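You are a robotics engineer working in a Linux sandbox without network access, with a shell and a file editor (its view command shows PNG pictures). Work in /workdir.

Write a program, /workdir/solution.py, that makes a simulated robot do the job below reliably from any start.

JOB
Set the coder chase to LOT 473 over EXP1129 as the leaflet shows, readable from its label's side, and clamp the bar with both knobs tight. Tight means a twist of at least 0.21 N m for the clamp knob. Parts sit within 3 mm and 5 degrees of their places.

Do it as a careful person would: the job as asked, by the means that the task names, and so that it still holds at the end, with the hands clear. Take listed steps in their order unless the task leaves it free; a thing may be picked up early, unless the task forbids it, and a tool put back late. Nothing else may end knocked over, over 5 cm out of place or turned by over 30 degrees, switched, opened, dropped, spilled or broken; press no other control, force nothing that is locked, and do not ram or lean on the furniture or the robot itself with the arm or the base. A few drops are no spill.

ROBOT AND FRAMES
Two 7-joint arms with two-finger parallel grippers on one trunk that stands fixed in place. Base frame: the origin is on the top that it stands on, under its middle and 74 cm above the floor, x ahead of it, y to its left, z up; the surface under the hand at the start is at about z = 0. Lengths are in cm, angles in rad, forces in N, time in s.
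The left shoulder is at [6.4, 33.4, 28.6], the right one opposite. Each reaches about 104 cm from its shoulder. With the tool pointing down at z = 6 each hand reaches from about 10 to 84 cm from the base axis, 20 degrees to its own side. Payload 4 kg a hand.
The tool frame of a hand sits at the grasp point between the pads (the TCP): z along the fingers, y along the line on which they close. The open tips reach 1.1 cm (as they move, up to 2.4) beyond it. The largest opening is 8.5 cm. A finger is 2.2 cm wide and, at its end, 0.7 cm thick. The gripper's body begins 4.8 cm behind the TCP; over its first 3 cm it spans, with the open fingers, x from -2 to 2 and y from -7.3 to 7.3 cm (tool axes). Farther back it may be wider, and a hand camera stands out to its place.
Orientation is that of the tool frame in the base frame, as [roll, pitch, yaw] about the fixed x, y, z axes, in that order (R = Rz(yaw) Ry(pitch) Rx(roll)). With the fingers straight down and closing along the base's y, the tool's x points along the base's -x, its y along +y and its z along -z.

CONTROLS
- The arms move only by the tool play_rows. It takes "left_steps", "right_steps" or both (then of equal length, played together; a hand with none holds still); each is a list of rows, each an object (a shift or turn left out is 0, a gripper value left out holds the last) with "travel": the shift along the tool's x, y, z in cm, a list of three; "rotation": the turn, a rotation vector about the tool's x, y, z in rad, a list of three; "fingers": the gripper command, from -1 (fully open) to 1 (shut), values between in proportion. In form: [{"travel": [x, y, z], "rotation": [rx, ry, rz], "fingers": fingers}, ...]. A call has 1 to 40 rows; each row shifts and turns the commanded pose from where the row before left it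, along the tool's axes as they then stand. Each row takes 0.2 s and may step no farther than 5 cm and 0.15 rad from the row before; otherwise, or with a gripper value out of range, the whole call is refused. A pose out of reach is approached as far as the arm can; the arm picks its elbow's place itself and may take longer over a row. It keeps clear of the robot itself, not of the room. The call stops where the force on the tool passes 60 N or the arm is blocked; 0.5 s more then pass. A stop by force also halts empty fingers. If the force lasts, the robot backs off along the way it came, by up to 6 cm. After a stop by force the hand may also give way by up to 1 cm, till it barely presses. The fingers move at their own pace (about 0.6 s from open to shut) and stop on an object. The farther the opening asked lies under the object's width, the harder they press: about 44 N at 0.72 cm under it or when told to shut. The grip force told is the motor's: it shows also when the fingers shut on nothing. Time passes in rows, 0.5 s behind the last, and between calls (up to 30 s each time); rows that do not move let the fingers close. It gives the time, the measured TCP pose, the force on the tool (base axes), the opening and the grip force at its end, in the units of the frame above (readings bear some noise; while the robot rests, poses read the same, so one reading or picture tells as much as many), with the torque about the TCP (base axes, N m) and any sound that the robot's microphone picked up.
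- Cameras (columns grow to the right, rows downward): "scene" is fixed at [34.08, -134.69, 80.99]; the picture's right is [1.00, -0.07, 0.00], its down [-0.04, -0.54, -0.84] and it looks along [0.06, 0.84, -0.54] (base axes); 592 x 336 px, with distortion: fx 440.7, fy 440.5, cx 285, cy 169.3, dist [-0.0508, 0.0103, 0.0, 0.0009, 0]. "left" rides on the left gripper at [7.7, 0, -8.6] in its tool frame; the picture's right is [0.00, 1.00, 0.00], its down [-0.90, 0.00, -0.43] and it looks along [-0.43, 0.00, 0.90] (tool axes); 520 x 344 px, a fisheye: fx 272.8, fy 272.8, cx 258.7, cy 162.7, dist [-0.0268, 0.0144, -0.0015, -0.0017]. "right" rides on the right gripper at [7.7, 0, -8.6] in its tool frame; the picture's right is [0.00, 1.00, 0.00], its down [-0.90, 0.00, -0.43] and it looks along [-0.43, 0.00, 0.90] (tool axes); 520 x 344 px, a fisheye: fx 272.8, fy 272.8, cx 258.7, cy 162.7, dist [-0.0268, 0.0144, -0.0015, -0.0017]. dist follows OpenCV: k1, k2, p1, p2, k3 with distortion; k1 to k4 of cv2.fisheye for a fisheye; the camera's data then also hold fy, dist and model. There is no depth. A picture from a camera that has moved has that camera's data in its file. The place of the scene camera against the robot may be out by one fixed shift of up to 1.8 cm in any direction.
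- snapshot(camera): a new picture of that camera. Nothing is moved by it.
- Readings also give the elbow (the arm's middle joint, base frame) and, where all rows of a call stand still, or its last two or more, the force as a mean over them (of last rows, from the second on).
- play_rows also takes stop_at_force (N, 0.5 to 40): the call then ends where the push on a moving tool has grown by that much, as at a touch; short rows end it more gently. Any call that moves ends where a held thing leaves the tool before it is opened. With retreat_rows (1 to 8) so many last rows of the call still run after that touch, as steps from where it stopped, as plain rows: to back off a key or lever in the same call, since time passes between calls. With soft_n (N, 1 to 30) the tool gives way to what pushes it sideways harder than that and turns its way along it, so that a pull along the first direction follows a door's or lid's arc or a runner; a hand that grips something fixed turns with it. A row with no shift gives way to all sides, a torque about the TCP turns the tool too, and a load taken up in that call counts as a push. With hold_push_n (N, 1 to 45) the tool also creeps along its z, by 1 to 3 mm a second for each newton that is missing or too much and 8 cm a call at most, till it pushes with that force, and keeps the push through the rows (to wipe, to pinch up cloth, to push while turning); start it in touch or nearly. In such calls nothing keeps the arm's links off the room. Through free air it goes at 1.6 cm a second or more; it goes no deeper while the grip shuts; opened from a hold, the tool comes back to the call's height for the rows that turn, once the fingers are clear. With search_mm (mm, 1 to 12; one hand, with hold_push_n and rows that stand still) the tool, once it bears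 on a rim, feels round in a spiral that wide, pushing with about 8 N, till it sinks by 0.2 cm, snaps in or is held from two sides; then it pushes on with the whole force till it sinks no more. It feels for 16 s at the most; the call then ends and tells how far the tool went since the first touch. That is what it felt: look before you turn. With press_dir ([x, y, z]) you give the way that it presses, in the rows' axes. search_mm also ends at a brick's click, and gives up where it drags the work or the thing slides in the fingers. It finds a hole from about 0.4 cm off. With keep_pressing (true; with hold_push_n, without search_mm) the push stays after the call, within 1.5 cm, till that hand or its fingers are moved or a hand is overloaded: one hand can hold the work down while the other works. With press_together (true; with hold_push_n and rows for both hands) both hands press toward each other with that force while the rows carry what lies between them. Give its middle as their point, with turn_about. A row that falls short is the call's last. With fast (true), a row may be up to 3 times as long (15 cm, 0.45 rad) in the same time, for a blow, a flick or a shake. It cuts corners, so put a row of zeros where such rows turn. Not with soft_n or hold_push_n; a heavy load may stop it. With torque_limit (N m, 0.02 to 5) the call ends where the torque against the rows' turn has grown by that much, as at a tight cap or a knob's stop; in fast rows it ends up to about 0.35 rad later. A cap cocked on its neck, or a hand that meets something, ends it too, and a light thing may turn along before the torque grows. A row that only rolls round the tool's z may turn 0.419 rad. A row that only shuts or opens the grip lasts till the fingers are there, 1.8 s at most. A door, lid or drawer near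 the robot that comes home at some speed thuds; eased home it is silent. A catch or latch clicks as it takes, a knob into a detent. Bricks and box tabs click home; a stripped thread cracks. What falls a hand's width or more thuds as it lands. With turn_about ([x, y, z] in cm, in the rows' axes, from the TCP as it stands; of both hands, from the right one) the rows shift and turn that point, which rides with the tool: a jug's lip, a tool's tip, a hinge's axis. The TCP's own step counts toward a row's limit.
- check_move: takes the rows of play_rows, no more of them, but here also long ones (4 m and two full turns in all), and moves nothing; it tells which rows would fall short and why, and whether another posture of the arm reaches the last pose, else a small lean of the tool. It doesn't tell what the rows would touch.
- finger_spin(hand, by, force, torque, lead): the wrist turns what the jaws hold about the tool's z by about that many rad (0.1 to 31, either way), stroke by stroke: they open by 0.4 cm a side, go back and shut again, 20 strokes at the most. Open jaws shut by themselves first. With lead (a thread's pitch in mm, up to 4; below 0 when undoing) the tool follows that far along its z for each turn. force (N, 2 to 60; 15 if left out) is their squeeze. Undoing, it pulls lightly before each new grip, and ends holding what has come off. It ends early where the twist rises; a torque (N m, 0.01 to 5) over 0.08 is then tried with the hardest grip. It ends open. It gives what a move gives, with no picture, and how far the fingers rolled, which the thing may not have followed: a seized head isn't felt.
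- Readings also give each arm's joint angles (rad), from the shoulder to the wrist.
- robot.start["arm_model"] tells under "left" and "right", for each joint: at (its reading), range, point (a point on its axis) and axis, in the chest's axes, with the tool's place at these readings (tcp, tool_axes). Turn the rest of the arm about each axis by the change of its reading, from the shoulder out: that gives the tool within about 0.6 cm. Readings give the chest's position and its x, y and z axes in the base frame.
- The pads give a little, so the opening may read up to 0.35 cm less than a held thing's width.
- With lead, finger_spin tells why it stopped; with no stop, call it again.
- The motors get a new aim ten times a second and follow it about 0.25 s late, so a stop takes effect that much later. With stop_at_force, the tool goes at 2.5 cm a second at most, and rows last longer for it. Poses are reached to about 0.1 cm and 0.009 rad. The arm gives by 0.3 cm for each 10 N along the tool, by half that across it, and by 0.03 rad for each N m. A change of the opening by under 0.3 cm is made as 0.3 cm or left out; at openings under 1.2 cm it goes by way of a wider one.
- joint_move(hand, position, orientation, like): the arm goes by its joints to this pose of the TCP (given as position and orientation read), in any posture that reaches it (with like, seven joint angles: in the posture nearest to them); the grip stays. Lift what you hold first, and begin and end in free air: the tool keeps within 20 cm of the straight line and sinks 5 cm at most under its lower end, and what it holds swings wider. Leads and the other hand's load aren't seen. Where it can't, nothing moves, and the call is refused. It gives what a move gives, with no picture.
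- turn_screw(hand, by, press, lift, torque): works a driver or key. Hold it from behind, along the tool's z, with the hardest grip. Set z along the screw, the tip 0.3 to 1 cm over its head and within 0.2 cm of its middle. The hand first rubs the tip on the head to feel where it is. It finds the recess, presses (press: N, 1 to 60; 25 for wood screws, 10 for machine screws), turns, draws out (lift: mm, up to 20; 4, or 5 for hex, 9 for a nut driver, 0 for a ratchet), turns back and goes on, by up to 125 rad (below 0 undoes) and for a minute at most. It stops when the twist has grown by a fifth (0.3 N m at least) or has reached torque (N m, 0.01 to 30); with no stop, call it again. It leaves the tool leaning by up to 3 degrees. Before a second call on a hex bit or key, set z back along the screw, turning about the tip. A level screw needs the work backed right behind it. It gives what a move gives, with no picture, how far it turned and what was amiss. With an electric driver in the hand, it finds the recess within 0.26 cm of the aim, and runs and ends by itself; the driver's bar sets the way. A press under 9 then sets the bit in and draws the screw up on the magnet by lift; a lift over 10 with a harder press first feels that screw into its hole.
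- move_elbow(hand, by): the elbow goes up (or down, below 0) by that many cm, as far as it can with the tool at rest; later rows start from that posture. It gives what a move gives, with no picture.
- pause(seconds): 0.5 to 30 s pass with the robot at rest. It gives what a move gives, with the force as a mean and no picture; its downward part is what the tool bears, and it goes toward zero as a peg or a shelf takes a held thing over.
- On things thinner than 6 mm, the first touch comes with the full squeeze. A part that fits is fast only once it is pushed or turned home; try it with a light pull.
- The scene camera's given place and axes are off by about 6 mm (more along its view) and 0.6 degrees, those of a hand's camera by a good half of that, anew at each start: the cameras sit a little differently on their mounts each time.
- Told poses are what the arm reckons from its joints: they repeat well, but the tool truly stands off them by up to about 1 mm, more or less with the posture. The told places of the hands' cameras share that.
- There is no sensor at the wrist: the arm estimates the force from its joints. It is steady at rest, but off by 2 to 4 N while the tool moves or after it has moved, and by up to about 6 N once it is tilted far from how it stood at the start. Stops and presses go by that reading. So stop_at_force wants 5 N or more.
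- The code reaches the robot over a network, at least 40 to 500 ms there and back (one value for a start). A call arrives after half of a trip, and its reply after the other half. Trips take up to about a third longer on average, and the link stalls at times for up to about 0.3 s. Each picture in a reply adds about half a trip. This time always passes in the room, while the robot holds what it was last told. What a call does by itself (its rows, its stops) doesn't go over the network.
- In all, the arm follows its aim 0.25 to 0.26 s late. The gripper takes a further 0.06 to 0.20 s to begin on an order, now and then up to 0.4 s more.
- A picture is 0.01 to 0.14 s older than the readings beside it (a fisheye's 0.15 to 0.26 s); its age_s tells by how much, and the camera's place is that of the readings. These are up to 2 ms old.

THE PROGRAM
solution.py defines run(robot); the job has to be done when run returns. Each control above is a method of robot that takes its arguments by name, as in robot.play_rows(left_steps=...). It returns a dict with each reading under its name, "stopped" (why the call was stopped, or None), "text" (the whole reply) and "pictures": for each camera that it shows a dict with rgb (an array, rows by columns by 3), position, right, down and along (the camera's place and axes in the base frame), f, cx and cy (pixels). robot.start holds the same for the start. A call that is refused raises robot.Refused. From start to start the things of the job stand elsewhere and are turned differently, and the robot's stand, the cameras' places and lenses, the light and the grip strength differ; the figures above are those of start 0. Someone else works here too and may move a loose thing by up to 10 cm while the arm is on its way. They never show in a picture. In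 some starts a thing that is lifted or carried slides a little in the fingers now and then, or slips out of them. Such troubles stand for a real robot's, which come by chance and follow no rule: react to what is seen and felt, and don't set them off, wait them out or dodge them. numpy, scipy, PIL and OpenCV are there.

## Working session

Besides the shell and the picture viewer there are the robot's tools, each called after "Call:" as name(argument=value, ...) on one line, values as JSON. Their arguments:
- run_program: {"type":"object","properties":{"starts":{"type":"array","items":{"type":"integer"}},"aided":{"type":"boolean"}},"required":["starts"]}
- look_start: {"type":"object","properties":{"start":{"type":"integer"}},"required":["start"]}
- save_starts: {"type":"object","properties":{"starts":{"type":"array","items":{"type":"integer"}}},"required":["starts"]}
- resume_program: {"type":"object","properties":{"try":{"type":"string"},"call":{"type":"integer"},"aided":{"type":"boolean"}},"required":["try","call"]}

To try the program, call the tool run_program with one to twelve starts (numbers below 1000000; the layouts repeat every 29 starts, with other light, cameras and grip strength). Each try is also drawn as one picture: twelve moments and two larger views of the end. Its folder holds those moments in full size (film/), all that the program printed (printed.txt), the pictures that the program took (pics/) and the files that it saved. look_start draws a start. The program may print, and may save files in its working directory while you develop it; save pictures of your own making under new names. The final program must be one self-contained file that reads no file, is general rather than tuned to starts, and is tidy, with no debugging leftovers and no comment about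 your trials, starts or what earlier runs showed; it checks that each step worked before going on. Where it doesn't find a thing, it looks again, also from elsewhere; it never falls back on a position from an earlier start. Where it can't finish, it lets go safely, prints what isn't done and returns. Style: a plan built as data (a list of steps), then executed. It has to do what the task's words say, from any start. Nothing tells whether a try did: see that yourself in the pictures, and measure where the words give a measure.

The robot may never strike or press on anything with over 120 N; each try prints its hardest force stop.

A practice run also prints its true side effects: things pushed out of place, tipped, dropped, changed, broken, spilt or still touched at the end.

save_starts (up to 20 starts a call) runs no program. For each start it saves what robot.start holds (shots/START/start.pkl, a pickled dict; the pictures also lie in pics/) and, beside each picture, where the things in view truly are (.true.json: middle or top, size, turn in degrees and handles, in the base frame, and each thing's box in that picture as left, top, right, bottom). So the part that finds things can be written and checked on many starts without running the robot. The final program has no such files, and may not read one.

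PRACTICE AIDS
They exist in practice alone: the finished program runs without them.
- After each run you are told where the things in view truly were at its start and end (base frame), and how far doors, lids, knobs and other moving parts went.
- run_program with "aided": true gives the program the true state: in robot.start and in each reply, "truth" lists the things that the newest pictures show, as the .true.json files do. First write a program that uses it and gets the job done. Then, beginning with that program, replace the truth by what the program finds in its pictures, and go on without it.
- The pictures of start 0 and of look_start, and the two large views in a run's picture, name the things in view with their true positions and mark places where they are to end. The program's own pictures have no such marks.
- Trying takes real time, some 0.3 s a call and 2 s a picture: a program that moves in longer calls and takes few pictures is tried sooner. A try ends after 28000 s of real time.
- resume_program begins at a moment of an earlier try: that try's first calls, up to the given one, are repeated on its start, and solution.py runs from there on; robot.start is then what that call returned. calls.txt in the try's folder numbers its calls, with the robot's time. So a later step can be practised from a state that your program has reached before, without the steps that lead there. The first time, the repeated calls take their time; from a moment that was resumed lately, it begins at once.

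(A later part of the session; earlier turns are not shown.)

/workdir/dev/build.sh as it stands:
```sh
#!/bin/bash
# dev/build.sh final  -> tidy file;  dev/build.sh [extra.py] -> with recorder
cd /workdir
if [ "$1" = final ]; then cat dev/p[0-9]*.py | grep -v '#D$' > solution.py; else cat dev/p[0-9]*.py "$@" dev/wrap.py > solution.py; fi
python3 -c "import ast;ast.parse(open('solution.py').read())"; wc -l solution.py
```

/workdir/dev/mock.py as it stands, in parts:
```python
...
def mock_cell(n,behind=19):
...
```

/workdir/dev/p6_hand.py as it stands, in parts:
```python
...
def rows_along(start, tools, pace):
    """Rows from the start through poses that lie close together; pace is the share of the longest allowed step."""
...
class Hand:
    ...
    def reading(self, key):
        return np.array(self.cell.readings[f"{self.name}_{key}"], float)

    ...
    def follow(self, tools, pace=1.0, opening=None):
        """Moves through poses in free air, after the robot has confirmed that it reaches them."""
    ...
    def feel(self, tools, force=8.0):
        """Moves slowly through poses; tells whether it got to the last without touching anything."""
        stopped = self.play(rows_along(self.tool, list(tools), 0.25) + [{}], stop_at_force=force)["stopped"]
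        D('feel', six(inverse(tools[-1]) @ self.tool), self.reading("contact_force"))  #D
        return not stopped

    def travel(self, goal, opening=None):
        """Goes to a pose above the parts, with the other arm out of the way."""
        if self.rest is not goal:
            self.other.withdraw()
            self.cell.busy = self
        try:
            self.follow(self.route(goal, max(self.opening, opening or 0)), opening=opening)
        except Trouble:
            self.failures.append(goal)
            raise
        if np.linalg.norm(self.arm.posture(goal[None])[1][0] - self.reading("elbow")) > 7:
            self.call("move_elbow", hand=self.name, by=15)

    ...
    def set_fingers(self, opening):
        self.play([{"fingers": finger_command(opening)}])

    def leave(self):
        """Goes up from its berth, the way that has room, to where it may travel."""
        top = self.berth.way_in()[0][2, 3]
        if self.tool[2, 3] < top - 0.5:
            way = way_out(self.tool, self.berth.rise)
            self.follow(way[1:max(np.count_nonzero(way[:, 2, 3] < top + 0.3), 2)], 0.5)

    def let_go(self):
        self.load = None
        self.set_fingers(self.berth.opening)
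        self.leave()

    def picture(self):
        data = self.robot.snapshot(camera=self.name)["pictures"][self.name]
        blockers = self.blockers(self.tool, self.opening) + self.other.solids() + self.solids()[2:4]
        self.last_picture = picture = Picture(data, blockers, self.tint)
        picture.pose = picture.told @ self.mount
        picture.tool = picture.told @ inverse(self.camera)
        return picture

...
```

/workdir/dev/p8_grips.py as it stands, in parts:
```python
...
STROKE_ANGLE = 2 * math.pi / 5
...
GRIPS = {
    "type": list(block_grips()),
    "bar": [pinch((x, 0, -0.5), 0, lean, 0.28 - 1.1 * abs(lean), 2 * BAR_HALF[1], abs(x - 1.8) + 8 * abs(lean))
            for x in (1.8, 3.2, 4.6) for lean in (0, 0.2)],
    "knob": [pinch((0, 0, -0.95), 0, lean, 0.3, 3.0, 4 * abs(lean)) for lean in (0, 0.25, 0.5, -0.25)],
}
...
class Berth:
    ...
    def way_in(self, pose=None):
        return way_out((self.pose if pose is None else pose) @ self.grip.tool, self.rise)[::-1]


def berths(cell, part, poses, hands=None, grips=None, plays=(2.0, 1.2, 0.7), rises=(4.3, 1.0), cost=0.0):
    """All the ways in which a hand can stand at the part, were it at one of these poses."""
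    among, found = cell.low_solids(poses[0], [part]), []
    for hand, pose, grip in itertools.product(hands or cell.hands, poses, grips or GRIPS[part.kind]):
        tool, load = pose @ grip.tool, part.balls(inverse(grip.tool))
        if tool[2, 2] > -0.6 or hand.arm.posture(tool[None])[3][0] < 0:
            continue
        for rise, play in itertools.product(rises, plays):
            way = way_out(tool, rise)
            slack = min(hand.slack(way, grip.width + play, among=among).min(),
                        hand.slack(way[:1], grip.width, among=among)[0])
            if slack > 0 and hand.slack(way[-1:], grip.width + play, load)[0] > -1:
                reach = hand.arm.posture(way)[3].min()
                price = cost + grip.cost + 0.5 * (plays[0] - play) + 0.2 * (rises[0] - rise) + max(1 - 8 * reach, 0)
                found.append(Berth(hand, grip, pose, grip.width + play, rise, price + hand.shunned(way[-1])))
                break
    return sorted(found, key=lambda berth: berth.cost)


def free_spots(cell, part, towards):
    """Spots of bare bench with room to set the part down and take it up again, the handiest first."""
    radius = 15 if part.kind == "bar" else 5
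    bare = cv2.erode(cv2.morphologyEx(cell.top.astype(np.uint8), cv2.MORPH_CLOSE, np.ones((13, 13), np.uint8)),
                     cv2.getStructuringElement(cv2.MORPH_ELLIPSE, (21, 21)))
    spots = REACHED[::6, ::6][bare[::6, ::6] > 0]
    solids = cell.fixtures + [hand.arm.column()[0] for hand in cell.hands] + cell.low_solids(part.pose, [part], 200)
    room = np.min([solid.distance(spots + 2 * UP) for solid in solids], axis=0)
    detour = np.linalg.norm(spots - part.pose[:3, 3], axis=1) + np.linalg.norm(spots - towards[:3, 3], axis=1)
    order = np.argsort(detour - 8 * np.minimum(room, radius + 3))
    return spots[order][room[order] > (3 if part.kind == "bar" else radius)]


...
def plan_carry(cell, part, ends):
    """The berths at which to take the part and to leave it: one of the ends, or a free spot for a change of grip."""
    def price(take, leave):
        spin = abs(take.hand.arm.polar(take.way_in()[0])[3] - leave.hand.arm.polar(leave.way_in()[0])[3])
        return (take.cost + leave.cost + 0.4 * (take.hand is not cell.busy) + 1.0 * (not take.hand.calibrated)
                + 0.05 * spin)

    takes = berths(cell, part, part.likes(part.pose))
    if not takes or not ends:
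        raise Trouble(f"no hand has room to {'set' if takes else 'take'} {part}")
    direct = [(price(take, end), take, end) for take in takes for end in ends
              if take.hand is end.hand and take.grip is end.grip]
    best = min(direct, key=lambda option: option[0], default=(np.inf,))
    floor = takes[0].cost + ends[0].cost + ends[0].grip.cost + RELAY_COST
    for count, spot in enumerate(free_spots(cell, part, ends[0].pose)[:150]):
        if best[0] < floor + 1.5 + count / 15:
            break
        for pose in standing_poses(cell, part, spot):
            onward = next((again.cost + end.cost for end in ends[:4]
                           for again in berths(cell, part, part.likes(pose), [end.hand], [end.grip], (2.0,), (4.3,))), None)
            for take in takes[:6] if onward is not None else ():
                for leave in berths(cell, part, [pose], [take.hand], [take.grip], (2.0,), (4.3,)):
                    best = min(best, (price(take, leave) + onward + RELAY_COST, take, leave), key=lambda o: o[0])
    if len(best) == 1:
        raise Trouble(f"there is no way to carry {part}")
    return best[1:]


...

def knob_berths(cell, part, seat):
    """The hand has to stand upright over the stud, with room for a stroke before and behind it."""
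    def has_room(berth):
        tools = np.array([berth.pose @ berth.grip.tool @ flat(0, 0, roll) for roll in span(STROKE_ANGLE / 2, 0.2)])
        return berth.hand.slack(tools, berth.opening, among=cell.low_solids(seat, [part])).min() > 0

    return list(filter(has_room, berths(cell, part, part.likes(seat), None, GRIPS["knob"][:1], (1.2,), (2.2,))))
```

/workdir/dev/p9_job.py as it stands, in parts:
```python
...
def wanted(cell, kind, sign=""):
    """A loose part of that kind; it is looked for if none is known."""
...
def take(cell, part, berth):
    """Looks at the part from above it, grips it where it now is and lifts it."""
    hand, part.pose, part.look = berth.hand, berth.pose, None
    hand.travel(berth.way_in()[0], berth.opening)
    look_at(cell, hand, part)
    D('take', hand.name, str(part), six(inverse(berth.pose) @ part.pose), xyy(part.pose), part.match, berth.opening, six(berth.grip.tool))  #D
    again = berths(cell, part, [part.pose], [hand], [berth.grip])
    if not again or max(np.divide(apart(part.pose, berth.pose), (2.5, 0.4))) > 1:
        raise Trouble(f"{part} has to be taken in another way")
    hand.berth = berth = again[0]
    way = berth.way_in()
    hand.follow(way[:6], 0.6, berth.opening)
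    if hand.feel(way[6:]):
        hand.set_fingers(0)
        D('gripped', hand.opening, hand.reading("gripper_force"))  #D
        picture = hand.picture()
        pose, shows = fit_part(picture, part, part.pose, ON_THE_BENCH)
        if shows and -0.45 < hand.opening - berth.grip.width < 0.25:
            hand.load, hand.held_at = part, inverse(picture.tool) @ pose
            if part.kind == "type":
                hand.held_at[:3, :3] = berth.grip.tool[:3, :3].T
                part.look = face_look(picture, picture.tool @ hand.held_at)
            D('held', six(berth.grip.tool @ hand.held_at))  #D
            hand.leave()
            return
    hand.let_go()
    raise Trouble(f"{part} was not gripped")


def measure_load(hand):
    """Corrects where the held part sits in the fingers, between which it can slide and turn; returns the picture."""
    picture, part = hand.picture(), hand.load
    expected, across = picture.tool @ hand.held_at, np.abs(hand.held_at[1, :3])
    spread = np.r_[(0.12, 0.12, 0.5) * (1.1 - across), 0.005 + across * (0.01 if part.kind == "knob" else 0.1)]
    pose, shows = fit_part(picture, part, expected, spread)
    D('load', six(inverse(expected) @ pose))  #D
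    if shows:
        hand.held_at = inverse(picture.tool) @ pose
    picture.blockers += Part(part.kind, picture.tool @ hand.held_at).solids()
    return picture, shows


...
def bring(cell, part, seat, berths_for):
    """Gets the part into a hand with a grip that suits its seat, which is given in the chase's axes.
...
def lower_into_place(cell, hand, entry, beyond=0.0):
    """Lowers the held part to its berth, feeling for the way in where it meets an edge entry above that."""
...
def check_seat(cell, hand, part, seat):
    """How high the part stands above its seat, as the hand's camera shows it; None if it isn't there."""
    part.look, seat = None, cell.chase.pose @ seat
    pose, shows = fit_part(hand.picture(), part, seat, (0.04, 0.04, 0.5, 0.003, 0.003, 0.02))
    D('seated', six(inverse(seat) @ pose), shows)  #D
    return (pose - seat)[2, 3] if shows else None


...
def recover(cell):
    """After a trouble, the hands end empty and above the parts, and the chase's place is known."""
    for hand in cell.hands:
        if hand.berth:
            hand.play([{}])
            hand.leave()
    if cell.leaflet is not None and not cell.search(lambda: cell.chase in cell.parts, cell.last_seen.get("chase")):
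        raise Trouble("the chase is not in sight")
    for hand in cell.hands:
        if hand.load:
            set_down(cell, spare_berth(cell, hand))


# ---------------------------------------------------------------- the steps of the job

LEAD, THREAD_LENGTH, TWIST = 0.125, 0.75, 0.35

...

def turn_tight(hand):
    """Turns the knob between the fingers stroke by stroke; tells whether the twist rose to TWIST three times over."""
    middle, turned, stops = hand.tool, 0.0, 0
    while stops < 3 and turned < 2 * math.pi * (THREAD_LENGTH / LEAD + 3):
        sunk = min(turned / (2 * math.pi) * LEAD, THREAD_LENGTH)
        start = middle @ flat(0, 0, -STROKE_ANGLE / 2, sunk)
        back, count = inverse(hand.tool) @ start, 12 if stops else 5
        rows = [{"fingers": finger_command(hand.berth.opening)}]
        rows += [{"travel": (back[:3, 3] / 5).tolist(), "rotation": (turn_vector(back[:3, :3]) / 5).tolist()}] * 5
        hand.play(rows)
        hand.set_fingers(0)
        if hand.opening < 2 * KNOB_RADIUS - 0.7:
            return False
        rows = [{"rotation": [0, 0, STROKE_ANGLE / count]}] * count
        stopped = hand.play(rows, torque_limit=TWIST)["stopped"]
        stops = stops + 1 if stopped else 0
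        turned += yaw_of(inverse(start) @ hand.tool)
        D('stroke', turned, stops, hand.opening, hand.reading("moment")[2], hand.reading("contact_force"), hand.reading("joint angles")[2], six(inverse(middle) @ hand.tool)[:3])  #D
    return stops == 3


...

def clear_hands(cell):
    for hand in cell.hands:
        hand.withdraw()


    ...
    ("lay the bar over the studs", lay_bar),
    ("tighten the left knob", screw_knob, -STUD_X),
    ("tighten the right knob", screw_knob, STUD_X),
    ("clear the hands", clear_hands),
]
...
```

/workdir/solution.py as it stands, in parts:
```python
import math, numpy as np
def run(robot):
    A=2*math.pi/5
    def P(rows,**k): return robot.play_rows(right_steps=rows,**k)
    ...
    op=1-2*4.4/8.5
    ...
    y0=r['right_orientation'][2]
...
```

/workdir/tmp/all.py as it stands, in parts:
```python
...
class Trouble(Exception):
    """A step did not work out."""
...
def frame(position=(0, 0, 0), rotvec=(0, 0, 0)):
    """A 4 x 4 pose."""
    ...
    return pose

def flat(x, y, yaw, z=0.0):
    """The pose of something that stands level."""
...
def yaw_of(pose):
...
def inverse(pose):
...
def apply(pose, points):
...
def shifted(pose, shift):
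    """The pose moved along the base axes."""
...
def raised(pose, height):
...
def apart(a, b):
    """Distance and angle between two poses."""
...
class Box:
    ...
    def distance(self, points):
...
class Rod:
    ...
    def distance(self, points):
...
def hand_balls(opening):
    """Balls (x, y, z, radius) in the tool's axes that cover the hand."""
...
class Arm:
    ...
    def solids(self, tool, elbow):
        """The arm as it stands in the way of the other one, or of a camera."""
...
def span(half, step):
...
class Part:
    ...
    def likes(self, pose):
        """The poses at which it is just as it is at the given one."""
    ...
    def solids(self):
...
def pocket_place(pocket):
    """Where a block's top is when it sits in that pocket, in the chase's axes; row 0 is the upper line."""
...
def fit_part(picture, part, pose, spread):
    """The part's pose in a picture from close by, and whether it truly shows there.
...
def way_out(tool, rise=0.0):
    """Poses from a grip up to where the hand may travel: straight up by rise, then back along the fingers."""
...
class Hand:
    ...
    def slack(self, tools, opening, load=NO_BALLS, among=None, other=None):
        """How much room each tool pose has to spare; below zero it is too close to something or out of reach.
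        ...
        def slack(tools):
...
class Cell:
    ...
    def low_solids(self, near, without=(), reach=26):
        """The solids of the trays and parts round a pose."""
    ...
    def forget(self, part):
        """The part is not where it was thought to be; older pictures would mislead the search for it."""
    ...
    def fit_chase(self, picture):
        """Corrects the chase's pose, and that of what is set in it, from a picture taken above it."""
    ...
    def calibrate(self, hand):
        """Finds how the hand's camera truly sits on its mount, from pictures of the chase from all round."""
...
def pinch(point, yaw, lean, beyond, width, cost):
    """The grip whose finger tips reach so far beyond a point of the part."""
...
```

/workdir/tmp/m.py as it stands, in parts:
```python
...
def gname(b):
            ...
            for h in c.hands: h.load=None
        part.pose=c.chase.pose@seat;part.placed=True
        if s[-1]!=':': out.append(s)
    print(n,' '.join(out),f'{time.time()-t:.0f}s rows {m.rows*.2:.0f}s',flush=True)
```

```bash
cd /workdir && cat > tmp/a.py <<'E'
exec(open('/workdir/dev/mock.py').read())
for n in range(29):
    m,c=mock_cell(n)
    bar=[p for p in c.parts if p.kind=='bar']
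    if not bar: print(n,'no bar');continue
    bar=bar[0];o=[]
    for x in (-10,-5,0,5,10):
        pts=apply(bar.pose,[(x,s*1.5,-.5) for s in(-1,1)])
        o.append(min(s.distance(pts).min() for s in c.trays+c.chase.solids()+c.fixtures))
    kn=[p for p in c.parts if p.kind=='knob']
    d=lambda P:[round(float(np.linalg.norm((P-h.arm.shoulder)[:2]))) for h in c.hands]
    print(n,np.array(o).round(1),'studs',[d(apply(c.chase.pose,(x,0,0))) for x in(-10.2,10.2)],'knob',[d(k.pose[:3,3]) for k in kn],'bar',d(bar.pose[:3,3]))
E
python3 tmp/a.py
```

```text
0 [2.6 3.4 4.2 3.9 4.9] studs [[59, 29], [77, 42]] knob [[48, 35]] bar [71, 48]
1 [4.  5.8 6.4 7.  5.8] studs [[27, 47], [45, 28]] knob [[40, 27]] bar [39, 49]
2 [2.9 3.6 4.2 4.9 5.6] studs [[58, 31], [78, 39]] knob [[50, 43]] bar [66, 43]
3 [3.  4.5 5.6 6.4 5.7] studs [[57, 26], [76, 37]] knob [[56, 41]] bar [72, 45]
4 [2.9 3.1 3.7 4.3 4.9] studs [[58, 28], [78, 36]] knob [[30, 41]] bar [63, 39]
5 [8.4 7.3 5.4 3.5 1.7] studs [[64, 13], [74, 33]] knob [[34, 42]] bar [73, 46]
6 [2.2 2.1 2.  1.9 1.8] studs [[57, 26], [76, 37]] knob [[71, 20]] bar [62, 37]
7 [3.5 3.5 3.5 3.5 3.5] studs [[57, 27], [77, 37]] knob [[55, 43]] bar [66, 41]
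8 [1.6 2.2 2.9 3.6 4.3] studs [[57, 26], [76, 37]] knob [[53, 13]] bar [79, 53]
9 [3.5 5.4 7.4 6.3 4.3] studs [[25, 49], [42, 30]] knob [[13, 54]] bar [42, 47]
10 [ 6.7 11.1  8.2  5.3  2.7] studs [[74, 35], [63, 16]] knob [[71, 48]] bar [61, 37]
11 [4.1 4.1 4.1 4.2 4.2] studs [[55, 26], [75, 35]] knob [[48, 38]] bar [67, 47]
12 [4.  5.2 6.3 7.4 6.8] studs [[26, 47], [44, 28]] knob [[27, 62]] bar [43, 43]
13 [2.  2.4 2.7 3.1 3.5] studs [[53, 22], [71, 29]] knob [[58, 9]] bar [62, 34]
14 [8.  8.9 5.7 6.1 8.6] studs [[61, 27], [78, 22]] knob [[52, 43]] bar [64, 40]
15 [5.5 6.4 6.2 5.8 5.3] studs [[57, 26], [76, 37]] knob [[63, 18]] bar [67, 43]
16 [6.2 6.6 7.  7.4 7.6] studs [[31, 75], [21, 56]] knob [[58, 93]] bar [43, 70]
17 [2.4 3.2 4.  4.8 5.4] studs [[58, 28], [79, 36]] knob [[41, 38]] bar [65, 40]
18 [5.8 9.9 9.7 9.5 8.5] studs [[17, 60], [28, 79]] knob [[46, 80]] bar [35, 63]
19 [2.6 2.5 2.3 2.1 1.9] studs [[55, 30], [74, 38]] knob [[80, 51]] bar [61, 40]
20 [2.2 2.2 2.2 2.2 1.6] studs [[57, 26], [76, 37]] knob [[46, 40]] bar [58, 36]
21 [2.1 2.  1.9 1.8 1.9] studs [[34, 77], [23, 58]] knob [[54, 102]] bar [34, 63]
22 [2.4 3.  3.7 4.3 4.9] studs [[57, 27], [77, 37]] knob [[52, 14]] bar [64, 40]
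23 [2.5 2.3 2.1 1.9 1.8] studs [[55, 27], [75, 37]] knob [[74, 19]] bar [64, 40]
24 [7.8 6.5 5.3 4.1 2.8] studs [[41, 26], [22, 47]] knob [[40, 70]] bar [41, 49]
25 [5.4 5.4 5.4 5.4 5.5] studs [[56, 24], [75, 34]] knob [[43, 37]] bar [65, 40]
26 [3.2 5.  6.8 5.1 3.1] studs [[56, 26], [75, 37]] knob [[58, 13]] bar [61, 42]
27 [1.7 1.9 2.  2.2 2.4] studs [[56, 28], [75, 37]] knob [[34, 39]] bar [64, 40]
28 [1.9 2.1 2.3 2.4 2.6] studs [[30, 71], [21, 53]] knob [[34, 94], [40, 38]] bar [33, 61]
```

```bash
cd /workdir && cat > tmp/a.py <<'E'
exec(open('/workdir/dev/mock.py').read())
def filled(n):
    m,c=mock_cell(n);c.chase.pose[2,3]=2.7
    c.parts=[p for p in c.parts if p.kind!='type']
    for p in POCKETS:
        if p!=(0,3): c.parts.append(Part('type',c.chase.pose@pocket_place(p),'x',placed=True))
    return m,c
for n in (21,6,20,27,23,19):
    m,c=filled(n);bar=[p for p in c.parts if p.kind=='bar'][0]
    among=c.low_solids(bar.pose,[bar]);print(n,bar.pose[2,3])
    for play in (.7,.4):
      o=[]
      for x in (-9,-7,-4.6,-3.2,-1.8,0,1.8,3.2,4.6,7,9):
        g=pinch((x,0,-.5),0,0,.28,3,0);T=bar.pose@g.tool;b=hand_balls(3+play);C=apply(T,b[:,:3])
        d=np.array([s.distance(C)-b[:,3] for s in among]);i,j=np.unravel_index(d.argmin(),d.shape)
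        o.append(f'{d.min():.2f}({b[j,3]})')
      print('  ',play,*o)
m,c=filled(13);k=[p for p in c.parts if p.kind=='knob'][0]
h=c.hands[0]
for lean in (.25,.5,.65,.79):
  o=[]
  for P in k.likes(k.pose):
    g=pinch((0,0,-.95),0,lean,.3,3,0);T=P@g.tool;w=way_out(T,1.0)
    o.append((round(h.slack(w,3.7,among=[]).min(),1),round(h.slack(w,3.7,among=c.low_solids(k.pose,[k])).min(),1)))
  print(lean,*[f'{a}/{b}' for a,b in o])
E
python3 tmp/a.py
```

```text
21 1.0
   0.7 0.21(1.7) 0.18(1.7) 0.14(1.7) 0.22(0.8) 0.11(1.7) 0.07(1.7) 0.04(1.7) 0.02(1.7) -0.01(1.7) 0.04(0.8) 0.03(0.8)
   0.4 0.34(1.7) 0.31(1.7) 0.27(1.7) 0.37(0.8) 0.24(1.7) 0.19(1.7) 0.16(1.7) 0.14(1.7) 0.12(1.7) 0.19(0.8) 0.18(0.8)
6 1.0
   0.7 0.30(1.7) 0.27(1.7) 0.23(1.7) 0.21(1.7) 0.29(0.8) 0.15(1.7) 0.12(1.7) 0.10(1.7) 0.08(1.7) 0.14(0.8) 0.10(0.8)
   0.4 0.43(1.7) 0.40(1.7) 0.36(1.7) 0.33(1.7) 0.44(0.8) 0.28(1.7) 0.25(1.7) 0.23(1.7) 0.21(1.7) 0.29(0.8) 0.25(0.8)
20 1.0
   0.7 0.28(1.7) 0.29(1.7) 0.28(1.7) 0.28(1.7) 0.28(1.7) 0.28(1.7) 0.28(1.7) 0.41(0.8) 0.41(0.8) 0.49(0.8) 0.62(0.8)
   0.4 0.42(1.7) 0.42(1.7) 0.42(1.7) 0.42(1.7) 0.42(1.7) 0.42(1.7) 0.42(1.7) 0.56(0.8) 0.56(0.8) 0.64(0.8) 0.67(0.8)
27 1.0
   0.7 -0.04(0.8) -0.05(1.7) 0.02(1.7) 0.07(1.7) 0.11(1.7) 0.27(0.8) 0.23(1.7) 0.28(1.7) 0.32(1.7) 0.40(1.7) 0.59(0.8)
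   0.4 0.11(0.8) 0.07(1.7) 0.15(1.7) 0.20(1.7) 0.24(1.7) 0.42(0.8) 0.36(1.7) 0.41(1.7) 0.45(1.7) 0.53(1.7) 0.68(1.7)
23 1.0
   0.7 0.54(1.7) 0.48(1.7) 0.40(1.7) 0.35(1.7) 0.41(0.8) 0.24(1.7) 0.19(1.7) 0.14(1.7) 0.10(1.7) 0.11(0.8) 0.04(0.8)
   0.4 0.67(1.7) 0.61(1.7) 0.53(1.7) 0.48(1.7) 0.56(0.8) 0.37(1.7) 0.31(1.7) 0.27(1.7) 0.22(1.7) 0.24(1.7) 0.19(0.8)
19 1.0
   0.7 0.71(1.7) 0.64(1.7) 0.56(1.7) 0.51(1.7) 0.59(0.8) 0.41(1.7) 0.35(1.7) 0.30(1.7) 0.26(1.7) 0.28(0.8) 0.21(0.8)
   0.4 0.79(1.7) 0.76(1.7) 0.69(1.7) 0.65(1.7) 0.68(1.7) 0.54(1.7) 0.48(1.7) 0.43(1.7) 0.39(1.7) 0.43(0.8) 0.36(0.8)
0.25 -8.6/-8.6 -4.5/-4.5 -4.0/-4.0 -3.0/-3.0 -2.9/-2.9 -3.8/-3.8 -3.1/-3.1 -2.9/-2.9 -4.0/-4.0 -4.5/-4.5 -8.7/-8.7 -13.0/-13.0
0.5 -8.8/-8.8 -5.0/-5.0 -1.7/-1.7 -0.1/-0.1 -0.4/-0.4 -0.6/-0.6 -0.5/-0.5 -0.1/-0.1 -1.5/-1.5 -4.2/-4.2 -8.5/-8.5 -10.7/-10.7
0.65 -8.4/-8.4 -5.8/-5.8 -5.0/-5.0 0.1/0.1 0.1/0.1 0.1/0.1 0.1/0.1 -4.0/-4.0 -5.4/-5.4 -5.6/-5.6 -7.3/-7.3 -9.5/-9.5
0.79 -8.8/-8.8 -7.7/-7.7 -5.0/-5.0 0.0/0.0 0.0/-1.9 0.0/0.0 -0.1/-0.1 -7.6/-7.6 -7.1/-7.1 -8.5/-8.5 -7.8/-7.8 -9.5/-9.5
```

```bash
cd /workdir && python3 - <<'E'
import re
def sub(f,a,b):
    s=open(f).read();assert s.count(a)==1,(f,a,s.count(a));open(f,'w').write(s.replace(a,b))
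g='dev/p8_grips.py'
sub(g,'''    "knob": [pinch((0, 0, -0.95), 0, lean, 0.3, 3.0, 4 * abs(lean)) for lean in (0, 0.25, 0.5, -0.25)],''',
'''    "knob": [pinch((0, 0, 0.45 * abs(lean) - 0.95), 0, lean, 0.3, 3.0, 5 * abs(lean))
             for lean in (0, 0.25, -0.25, 0.5, 0.65, 0.79)],''')
sub(g,'''def berths(cell, part, poses, hands=None, grips=None, plays=(2.0, 1.2, 0.7), rises=(4.3, 1.0), cost=0.0):
    """All the ways in which a hand can stand at the part, were it at one of these poses."""
    among, found = cell.low_solids(poses[0], [part]), []
''','''def berths(cell, part, poses, hands=None, grips=None, plays=(2.0, 1.2, 0.7), rises=(4.3, 1.0), cost=0.0, nearer=0.0):
    """All the ways in which a hand can stand at the part, were it at one of these poses.

    With nearer, the fingers may come that much closer to the things round it.
    """
    among, found = [Box(solid.pose, solid.half - nearer) for solid in cell.low_solids(poses[0], [part])], []
''')
sub(g,'''def free_spots(''','''def taking_berths(cell, part, poses, hands=None, grips=None):
    return berths(cell, part, poses, hands, grips) or berths(cell, part, poses, hands, grips, (0.6,), nearer=0.4)


def free_spots(''')
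sub(g,"takes = berths(cell, part, part.likes(part.pose))","takes = taking_berths(cell, part, part.likes(part.pose))")
s=open(g).read();i=s.index('def knob_berths')
open(g,'w').write(s[:i]+'''def knob_berths(cell, part, seat):
    return berths(cell, part, part.likes(seat), None, GRIPS["knob"][:4], (1.2,), (3.0,))


def stroke(knob, grip):
    """The tool's poses as it turns a knob clockwise, from half a stroke before its pose to half a stroke behind."""
    return np.array([knob @ flat(0, 0, -angle) @ grip.tool for angle in span(STROKE_ANGLE / 2, STROKE_ANGLE / 10)])


def turning_berths(cell, part, seat):
    """The berths at a knob on its stud that leave room for a stroke, the roomiest first."""
    found, among = [], cell.low_solids(seat, [part])
    for berth in knob_berths(cell, part, seat):
        hand, tools = berth.hand, stroke(berth.pose, berth.grip)
        if hand.slack(tools, berth.opening, among=among).min() > 0:
            wide = [Box(solid.pose, solid.half + 2) for solid in cell.fixtures if isinstance(solid, Box)]
            room = hand.slack(np.array([raised(tool, 2) for tool in tools]), berth.opening, among=[]).min()
            berth.cost += max(1 - room / 2, 0) + 0.3 * (hand is not cell.busy) + 1.0 * (not hand.calibrated)
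            found.append(berth)
    return sorted(found, key=lambda berth: berth.cost)


''')
sub(g,'''            wide = [Box(solid.pose, solid.half + 2) for solid in cell.fixtures if isinstance(solid, Box)]
''','')
j='dev/p9_job.py'
sub(j,"again = berths(cell, part, [part.pose], [hand], [berth.grip])","again = taking_berths(cell, part, [part.pose], [hand], [berth.grip])")
sub(j,'''    spread = np.r_[(0.12, 0.12, 0.5) * (1.1 - across), 0.005 + across * (0.01 if part.kind == "knob" else 0.1)]
    pose, shows = fit_part(picture, part, expected, spread)''','''    spread = np.r_[(0.12, 0.12, 0.5) * (1.1 - across), 0.005 + 0.1 * across]
    pose, shows = fit_part(picture, part, expected, (0, 0, 0.5, 0, 0, 0) if part.kind == "knob" else spread)''')
sub(j,'''        if hand.berth:
            hand.play([{}])
            hand.leave()
''','''        if hand.load:
            hand.play([{}])
            hand.leave()
        elif hand.berth:
            hand.let_go()
''')
s=open(j).read();a=s.index('def turn_tight');b=s.index('def clear_hands')
open(j,'w').write(s[:a]+'''def knob_place(x):
    return frame((x, 0, SHOULDER + BAR_HEIGHT + KNOB_HEIGHT))


def put_knob(cell, x):
    part, seat = wanted(cell, "knob"), raised(knob_place(x), THREAD_LENGTH)
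    hand = bring(cell, part, seat, knob_berths)
    lower_into_place(cell, hand, STUD_TIP - SHOULDER - BAR_HEIGHT - THREAD_LENGTH, 0.3)
    hand.let_go()
    height = check_seat(cell, hand, part, seat)
    if height is None:
        cell.forget(part)
        raise Trouble("the knob does not sit on its stud")
    part.pose, part.placed = cell.chase.pose @ seat, True


def turn_tight(hand, part, knob, lowest):
    """Turns the knob between the fingers, stroke by stroke, until the twist has risen to TWIST three times over.

    After each stroke the hand takes for the stud's axis the place to which the knob has drawn it.
    """
    grip, stops, way = hand.berth.grip, 0, stroke(knob, hand.berth.grip)
    for _ in range(round(2 * math.pi / STROKE_ANGLE * (THREAD_LENGTH / LEAD + 4))):
        at = int(np.argmin([apart(hand.tool, tool)[1] for tool in way]))
        hand.follow(way[max(at - 1, 0)::-1])
        hand.set_fingers(0)
        if hand.opening < grip.width - 0.7:
            raise Trouble("the knob is not between the fingers")
        stopped = hand.play(rows_along(way[0], list(way[1:]), 0.5 if stops else 1), torque_limit=TWIST)["stopped"]
        stops = stops + 1 if stopped and "torque" in stopped else 0
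        held = hand.tool @ inverse(grip.tool)
        sunk = (STROKE_ANGLE / 2 - yaw_of(inverse(knob) @ held)) / (2 * math.pi) * LEAD
        D('stroke', stops, hand.opening, hand.reading("moment")[2], hand.reading("contact_force"), hand.reading("joint angles")[2], six(inverse(knob) @ held))  #D
        knob = shifted(knob, (*(held - knob)[:2, 3] / 2, max(-sunk, lowest - knob[2, 3])))
        part.pose, way = shifted(part.pose, (0, 0, (knob - part.pose)[2, 3])), stroke(knob, grip)
        hand.set_fingers(hand.berth.opening)
        if stops == 3:
            return hand.follow(way[1:len(way) // 2 + 1])
    raise Trouble("the knob does not get tight")


def tighten_knob(cell, x):
    seat = knob_place(x)
    part = min(cell.parts, key=lambda p: apart(p.pose, cell.chase.pose @ seat)[0] + 99 * (p.kind != "knob"))
    berth = next(iter(turning_berths(cell, part, cell.chase.pose @ seat)), None)
    if berth is None:
        raise Trouble("no hand has room to turn the knob")
    hand, place = berth.hand, inverse(cell.chase.pose) @ berth.pose
    if not hand.calibrated:
        cell.calibrate(hand)
    hand.travel(berth.way_in()[0], berth.opening)
    hand.berth = berth
    cell.fit_chase(hand.picture())
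    lowest = (cell.chase.pose @ seat)[2, 3]
    knob = raised(cell.chase.pose @ place, part.pose[2, 3] - lowest)
    way = berth.way_in(knob)
    hand.follow(way[1:-3], 0.6)
    if not hand.feel(way[-3:]):
        raise Trouble("the fingers do not get round the knob")
    try:
        turn_tight(hand, part, knob, lowest)
    except Trouble:
        hand.failures.append(berth.way_in()[0])
        raise
    hand.leave()
    height = check_seat(cell, hand, part, seat)
    if part.pose[2, 3] > lowest + 0.2 and (height is None or height > 0.4):
        raise Trouble("the knob sticks before it is down")


'''+s[b:])
sub(j,'''    ("tighten the left knob", screw_knob, -STUD_X),
    ("tighten the right knob", screw_knob, STUD_X),
''','''    ("put a knob on the left stud", put_knob, -STUD_X),
    ("put a knob on the right stud", put_knob, STUD_X),
    ("tighten the left knob", tighten_knob, -STUD_X),
    ("tighten the right knob", tighten_knob, STUD_X),
''')
sub(j,"LEAD, THREAD_LENGTH, TWIST = 0.125, 0.75, 0.35","LEAD, THREAD_LENGTH, TWIST = 0.125, 0.78, 0.35")
sub('dev/p6_hand.py','self.reading("elbow")) > 7:','self.reading("elbow")) > 4.5:')
s=open('tmp/m.py').read()
s=s.replace("        part.pose=c.chase.pose@seat;part.placed=True\n","""        part.pose=c.chase.pose@seat;part.placed=True
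        if kind=='knob':
            tb=turning_berths(c,part,raised(part.pose,-.75));s+=' turn:'+(f'{gname(tb[0])}({len(tb)},{tb[0].cost:.1f})' if tb else '!!')
""")
open('tmp/m.py','w').write(s)
E
(python3 tmp/m.py rest $(seq 0 2 28) > tmp/o1 2>&1 &  python3 tmp/m.py rest $(seq 1 2 28) > tmp/o2 2>&1; wait); sort -n tmp/o1 tmp/o2
```

```text
0 bar:rL11(10) knob:rL0(77) turn:rL0(52,0.0) knob:rL0(54) turn:rL0(38,0.0) 6s rows 31s
1 bar:lL11(12) knob:lL14(77) turn:lL0(50,0.0) knob:lL14(80) turn:lL0(54,0.0) 6s rows 17s
2 bar:lL11(9) knob:lL0(80) turn:lL0(59,0.0) knob:rL0(53) turn:rL0(34,0.0) 5s rows 28s
3 bar:rL11(11) knob:rL0(73) turn:rL0(50,0.1) knob:rL0(54) turn:rL0(34,0.0) 4s rows 21s
4 bar:lL11(9) knob:lL0(75) turn:lL0(53,0.0) knob:rL0(50) turn:rL0(34,0.0) 4s rows 32s
5 bar:lL11(5) knob:lL0(14) turn:lL0(7,0.9) knob:rL0(53) turn:rL0(37,0.0) 3s rows 33s
6 bar:lL11(11) knob:lL0(73) turn:lL0(50,0.0) knob:lL14(54) turn:rL0(34,0.3) 3s rows 22s
7 bar:rL11(10) knob:rL0(72) turn:rL0(50,0.0) knob:rL0(54) turn:rL0(34,0.0) 4s rows 30s
8 bar:rL11(11) knob:lL14(73) turn:lL0(50,0.0) knob:lL14(54) turn:rL0(34,0.3) 4s rows 30s
9 bar:rL11(12) knob:rL14(75) turn:rL0(49,0.0) knob:rL14(84) turn:rL0(62,0.0) 5s rows 24s
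10 bar:lL11(9) knob:rL0(55) turn:rL0(35,0.0) knob:lL0(31) turn:lL0(16,0.0) 3s rows 34s
11 bar:rL11(12) knob:rL0(74) turn:rL0(49,0.1) knob:rL0(55) turn:rL0(36,0.0) 5s rows 19s
12 bar:lL11(12) knob:rL0(76) turn:rL0(51,0.0) knob:rL0(80) turn:rL0(53,0.0) 4s rows 29s
13 bar:lL11(9) knob:lL37>(55)lL0(55) turn:lL0(35,0.0) knob:lL37>(53)rL0(53) turn:rL0(32,0.0) 32s rows 38s
14 bar:lL11(5) knob:lL0(74) turn:lL0(50,0.0) knob:lL14(23) turn:rL14(5,1.6) 4s rows 29s
15 bar:rL11(11) knob:lL0(73) turn:lL0(50,0.0) knob:lL14(54) turn:rL0(34,0.3) 4s rows 23s
16 bar:lL11(10) knob:lL0(55) turn:lL0(36,0.0) knob:lL14(51) turn:rL0(29,0.3) 2s rows 22s
17 bar:lL11(9) knob:lL0(74) turn:lL0(54,0.0) knob:rL0(49) turn:rL0(34,0.0) 4s rows 31s
18 bar:rL11(4) knob:rL14(38) turn:rL0(20,0.0) knob:lL0(41) turn:lL0(23,0.0) 2s rows 27s
19 bar:rL11(12) knob:rL0(82) turn:rL0(56,0.0) knob:rL0(57) turn:rL0(35,0.0) 3s rows 22s
20 bar:lL11(11) knob:lL0(73) turn:lL0(50,0.0) knob:rL0(54) turn:rL0(34,0.0) 4s rows 29s
21 bar:rL11(10) knob:lL0(51) turn:lL0(34,0.0) knob:lL0(70) turn:rL0(44,0.3) 3s rows 30s
22 bar:rL11(11) knob:lL0(74) turn:lL0(51,0.0) knob:lL14(54) turn:rL0(34,0.3) 3s rows 25s
23 bar:rL11(12) knob:lL14(74) turn:lL0(52,0.0) knob:lL14(54) turn:rL0(34,0.3) 3s rows 29s
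24 bar:rL11(2) knob:rL0(65) turn:rL0(23,0.1) knob:rL0(56) turn:rL0(36,0.0) 4s rows 24s
25 bar:rL11(12) knob:lL0(72) turn:lL0(49,0.0) knob:rL0(55) turn:rL0(34,0.0) 4s rows 45s
26 bar:rL11(11) knob:lL14(73) turn:lL0(52,0.0) knob:lL14(54) turn:rL0(34,0.3) 4s rows 33s
27 bar:rL11(12) knob:rL0(76) turn:rL0(53,0.0) knob:rL0(55) turn:rL0(36,0.0) 4s rows 25s
28 bar:rL11(9) knob:lL0(52) turn:lL0(30,0.0) knob:rL0(56) turn:rL0(34,0.0) 3s rows 34s
```

```bash
cd /workdir && sed -i 's/0, lean, 0.28 - 1.1 \* abs(lean), 2 \* BAR_HALF\[1\]/0, lean, 0.22 - 0.8 * lean, 2 * BAR_HALF[1]/; s/abs(x - 1.8) + 8 \* abs(lean))/x - 1.8 + 8 * lean)/' dev/p8_grips.py && grep -n '"bar": \[pinch' -A1 dev/p8_grips.py && python3 tmp/m.py rest 1 21 24 6 && dev/build.sh
```

```text
32:    "bar": [pinch((x, 0, -0.5), 0, lean, 0.22 - 0.8 * lean, 2 * BAR_HALF[1], x - 1.8 + 8 * lean)
33-            for x in (1.8, 3.2, 4.6) for lean in (0, 0.2)],
1 bar:lL0(24) knob:lL14(77) turn:lL0(50,0.0) knob:lL14(80) turn:lL0(54,0.0) 6s rows 16s
21 bar:rL0(21) knob:lL0(51) turn:lL0(34,0.0) knob:lL0(70) turn:rL0(44,0.3) 3s rows 31s
24 bar:rL0(6) knob:rL0(65) turn:rL0(23,0.1) knob:rL0(56) turn:rL0(36,0.0) 4s rows 24s
6 bar:lL0(23) knob:lL0(73) turn:lL0(50,0.0) knob:lL14(54) turn:rL0(34,0.3) 3s rows 22s
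1927 solution.py
```

Call:
run_program(starts=[5,21])

```text
start 5: the program ran to its end; ended at 1354 s after 891 calls; force stops 0; side effects: none; picture: runs/018_start5/film.png
truly, at the start (base frame, cm): coder chase middle [28.8, -31.7, 3.4], turned -12.0 degrees; letter l type block middle [58.6, -38.1, 1.9], turned -23.0 degrees; letter o type block middle [31.4, 5.8, 1.9], turned -39.0 degrees; letter t type block middle [39.7, -47.9, 1.9], turned -151.0 degrees; four type block middle [41.3, -11.3, 1.9], turned -47.0 degrees; seven type block middle [28.9, -56.5, 1.9], turned -42.0 degrees; three type block middle [8.9, -24.1, 1.9], turned 139.0 degrees; letter e type block middle [59.2, -56.5, 1.9], turned -16.0 degrees; letter x type block middle [13.1, 2.4, 1.9], turned -164.0 degrees; letter p type block middle [71.6, -42.3, 1.9], turned 30.0 degrees; one type block middle [33.7, -14.4, 1.9], turned -54.0 degrees; one type block middle [71.9, -35.3, 1.9], turned -114.0 degrees; two type block middle [32.6, -6.4, 1.9], turned -141.0 degrees; nine type block middle [43.5, -40.1, 1.9], turned 91.0 degrees; clamp bar middle [51.4, -23.9, 0.5], turned -28.0 degrees; clamp knob middle [24.6, 5.1, 1.0], turned -85.0 degrees
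truly, at the end (base frame, cm): coder chase middle [28.9, -31.6, 3.4], turned -12.0 degrees; letter l type block middle [22.8, -27.6, 2.3], turned -13.0 degrees; letter o type block middle [25.0, -28.1, 2.3], turned -12.0 degrees; letter t type block middle [27.2, -28.5, 2.3], turned -12.0 degrees; four type block middle [31.6, -29.5, 2.3], turned -12.0 degrees; seven type block middle [33.8, -30.0, 2.3], turned -12.0 degrees; three type block middle [36.0, -30.5, 2.3], turned -12.0 degrees; letter e type block middle [21.7, -32.7, 2.3], turned -12.0 degrees; letter x type block middle [23.9, -33.2, 2.3], turned -12.0 degrees; letter p type block middle [26.1, -33.7, 2.3], turned -12.0 degrees; one type block middle [30.5, -34.6, 2.3], turned -13.0 degrees; one type block middle [28.3, -34.1, 2.3], turned -12.0 degrees; two type block middle [32.7, -35.0, 2.3], turned -12.0 degrees; nine type block middle [34.9, -35.6, 2.3], turned -13.0 degrees; clamp bar middle [28.8, -31.6, 4.7], turned -12.0 degrees; clamp knob middle [38.8, -33.7, 6.1], turned 170.0 degrees
The chase is set and clamped.

start 21: the program ran to its end; ended at 398 s after 266 calls; force stops 0; side effects: none; picture: runs/018_start21/film.png
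truly, at the start (base frame, cm): coder chase middle [33.2, 29.0, 3.4], turned -133.0 degrees; letter l type block middle [36.0, 12.6, 1.9], turned -131.0 degrees; letter o type block middle [21.8, 54.6, 1.9], turned 17.0 degrees; letter t type block middle [31.1, 6.5, 1.9], turned 70.0 degrees; four type block middle [28.7, 45.7, 1.9], turned 18.0 degrees; seven type block middle [11.0, -9.1, 1.9], turned -37.0 degrees; three type block middle [47.3, 23.4, 1.9], turned -130.0 degrees; letter e type block middle [7.0, -5.2, 1.9], turned 97.0 degrees; letter x type block middle [59.5, 35.9, 1.9], turned -51.0 degrees; letter p type block middle [1.0, 17.1, 1.9], turned 169.0 degrees; one type block middle [49.7, 63.0, 1.9], turned -167.0 degrees; one type block middle [27.1, 41.4, 1.9], turned -134.0 degrees; two type block middle [16.7, 29.9, 1.9], turned 135.0 degrees; nine type block middle [28.2, 2.7, 1.9], turned 27.0 degrees; clamp bar middle [37.6, 21.0, 0.5], turned -134.0 degrees; clamp knob middle [55.2, 55.9, 1.0], turned 52.0 degrees
truly, at the end (base frame, cm): coder chase middle [33.2, 29.0, 3.4], turned -133.0 degrees; letter l type block middle [39.7, 32.1, 2.3], turned -133.0 degrees; letter o type block middle [38.1, 30.5, 2.3], turned -133.0 degrees; letter t type block middle [31.1, 6.5, 1.9], turned 70.0 degrees; four type block middle [28.7, 45.7, 1.9], turned 18.0 degrees; seven type block middle [11.0, -9.1, 1.9], turned -37.0 degrees; three type block middle [47.3, 23.4, 1.9], turned -130.0 degrees; letter e type block middle [7.0, -5.2, 1.9], turned 97.0 degrees; letter x type block middle [59.5, 35.9, 1.9], turned -51.0 degrees; letter p type block middle [1.0, 17.1, 1.9], turned 169.0 degrees; one type block middle [49.7, 63.0, 1.9],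 turned -167.0 degrees; one type block middle [27.1, 41.4, 1.9], turned -134.0 degrees; two type block middle [16.7, 29.9, 1.9], turned 135.0 degrees; nine type block middle [28.2, 2.7, 1.9], turned 27.0 degrees; clamp bar middle [37.6, 21.0, 0.5], turned -134.0 degrees; clamp knob middle [55.2, 55.9, 1.0], turned 52.0 degrees
set L in line 1: the type L was not gripped
set L in line 1: the type L is not where it was
set T in line 1: the type T was not gripped
set T in line 1: the type T was not gripped
set T in line 1: the type T was not gripped
set T in line 1: the type T was not gripped
set T in line 1: the type T was not gripped
set T in line 1: the type T was not gripped
set T in line 1: the type T was not gripped
set T in line 1: the type T was not gripped
Not done: set T in line 1; set 4 in line 1; set 7 in line 1; set 3 in line 1; set E in line 2; set X in line 2; set P in line 2; set 1 in line 2; set 1 in line 2; set 2 in line 2; set 9 in line 2; lay the bar over the studs; put a knob on the left stud; put a knob on the right stud; tighten the left knob; tighten the right knob; clear the hands
```

```bash
cd /workdir && grep -v "^new\|^# .* snap\|move_elbow" runs/018_start21/log.txt | sed -E 's/, /,/g' | cut -c1-170 | head -90
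```

```text
===== 0 find the parts 0.0 call 0
chase [33.5,29.0,2.7,-132.0] 122.819
bar [38.0,21.0,1.0,44.0] 108.834
===== 1 set L in line 1 153.6 call 78
mount left [-0.129,-0.268,0.492,-0.198,-0.017,0.207] [33.222,28.993,2.68,0.085,-0.029,-132.753] 0.874
take left the type L [-0.023,0.036,0.0,0.0,0.0,-0.427] [36.025,12.618,3.8,-130.948] 0.983 4.8 [0.25,-0.0,1.199,0.0,180.0,0.0]
feel [-0.081,0.043,-0.071,0.034,-0.115,-0.05] [2.4,-1.3,-0.2]
gripped 0.0 35.4
  fit type L 0.0
TROUBLE the type L was not gripped
forget the type L [36.025,12.618,3.8,-130.948]
forget the type L [36.025,12.618,3.8,-130.948]
TROUBLE the type L is not where it was
take left the type L [-0.012,0.099,0.0,0.0,0.0,0.541] [40.708,15.418,3.8,-158.737] 0.981 4.8 [0.25,0.0,1.199,180.0,0.0,0.0]
feel [-0.063,-0.043,0.019,-0.091,-0.115,0.029] [1.4,-1.2,3.7]
gripped 2.81 44.4
  fit type L 0.966
held [0.013,-0.002,0.007,0.0,0.0,0.0]
  fit type L 0.984
load [0.0,0.0,0.0,0.0,-0.0,-0.0]
chase fit [-0.042,0.014,0.011,-0.004,-0.003,-0.073] [0.984,0.975,0.933]
feel [0.032,0.017,-0.039,-0.077,0.049,0.387] [3.5,0.0,0.2]
  fit type L 0.979
seated [0.035,0.019,0.051,-0.022,0.175,-0.071] True
===== 2 set O in line 1 252.6 call 138
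take left the type O [-0.107,-0.22,0.0,0.0,0.0,0.151] [21.828,54.671,3.8,17.391] 0.991 4.8 [0.25,0.0,1.199,180.0,0.0,0.0]
feel [0.001,0.007,0.049,-0.091,0.0,-0.084] [1.3,-0.8,-0.4]
gripped 2.81 43.8
  fit type O 0.971
held [-0.106,0.007,-0.014,0.0,0.0,0.0]
  fit type O 0.985
load [0.0,0.0,0.0,0.0,0.0,0.0]
chase fit [0.015,0.003,0.009,-0.006,-0.017,0.042] [0.971,0.975,0.933]
feel [0.036,-0.008,-0.033,0.054,-0.025,-0.202] [0.8,-0.1,0.7]
  fit type O 0.992
seated [-0.0,-0.001,0.013,0.046,0.012,0.33] True
===== 3 set T in line 1 282.9 call 159
take left the type T [-0.058,-0.03,0.0,0.0,0.0,0.798] [31.137,6.499,3.8,70.52] 0.985 4.8 [0.25,-0.0,1.199,0.0,180.0,0.0]
feel [-0.031,-0.041,-3.671,-0.32,0.286,0.013] [2.9,-1.0,3.1]
gripped 0.0 32.5
  fit type T 0.989
TROUBLE the type T was not gripped
take left the type T [0.012,-0.032,0.0,0.0,0.0,-0.743] [31.172,6.499,3.8,69.777] 0.984 4.8 [0.25,-0.0,1.199,0.0,180.0,0.0]
feel [-0.184,-0.019,-3.701,-0.091,0.115,-0.444] [1.6,-1.5,-0.3]
gripped 0.0 34.4
  fit type T 0.984
TROUBLE the type T was not gripped
take left the type T [-0.016,0.029,0.0,0.0,0.0,0.729] [31.139,6.494,3.8,70.506] 0.988 4.8 [0.25,-0.0,1.199,0.0,180.0,0.0]
feel [-0.072,-0.173,-4.331,0.034,0.115,-0.116] [2.4,-0.2,-0.7]
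gripped 0.0 32.5
  fit type T 0.987
TROUBLE the type T was not gripped
take left the type T [-0.026,0.011,0.0,0.0,0.0,-0.263] [31.12,6.473,3.8,70.243] 0.991 4.8 [0.25,-0.0,1.199,0.0,180.0,0.0]
feel [-0.106,-0.233,-3.851,-0.023,0.172,-0.551] [2.4,-0.2,1.1]
gripped 0.0 31.8
  fit type T 0.986
TROUBLE the type T was not gripped
take left the type T [0.051,-0.01,0.0,0.0,0.0,0.28] [31.147,6.517,3.8,70.523] 0.987 4.8 [0.25,-0.0,1.199,0.0,180.0,0.0]
feel [-0.028,-0.117,-4.541,0.378,-0.115,-0.099] [2.7,1.6,2.7]
gripped 0.0 34.5
  fit type T 0.986
TROUBLE the type T was not gripped
take left the type T [-0.013,0.008,0.0,0.0,0.0,-0.324] [31.135,6.508,3.8,70.199] 0.988 4.8 [0.25,-0.0,1.199,0.0,180.0,0.0]
feel [-0.111,-0.141,-3.801,0.207,0.401,-0.309] [2.8,-0.6,2.8]
gripped 0.0 34.5
  fit type T 0.988
TROUBLE the type T was not gripped
take left the type T [-0.015,-0.014,0.0,0.0,0.0,-0.236] [31.143,6.489,3.8,69.964] 0.991 4.8 [0.25,-0.0,1.199,0.0,180.0,0.0]
feel [-0.146,-0.15,-3.751,0.378,0.286,-0.259] [2.3,-1.9,0.1]
gripped 0.0 33.9
  fit type T 0.983
TROUBLE the type T was not gripped
take left the type T [0.0,0.006,0.0,0.0,0.0,-0.027] [31.138,6.492,3.8,69.936] 0.99 4.8 [0.25,-0.0,1.199,0.0,180.0,0.0]
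feel [-0.142,-0.232,-3.841,0.322,0.515,-0.344] [2.1,-0.4,2.0]
gripped 0.0 32.9
  fit type T 0.984
TROUBLE the type T was not gripped
real 333 cpu 65
```

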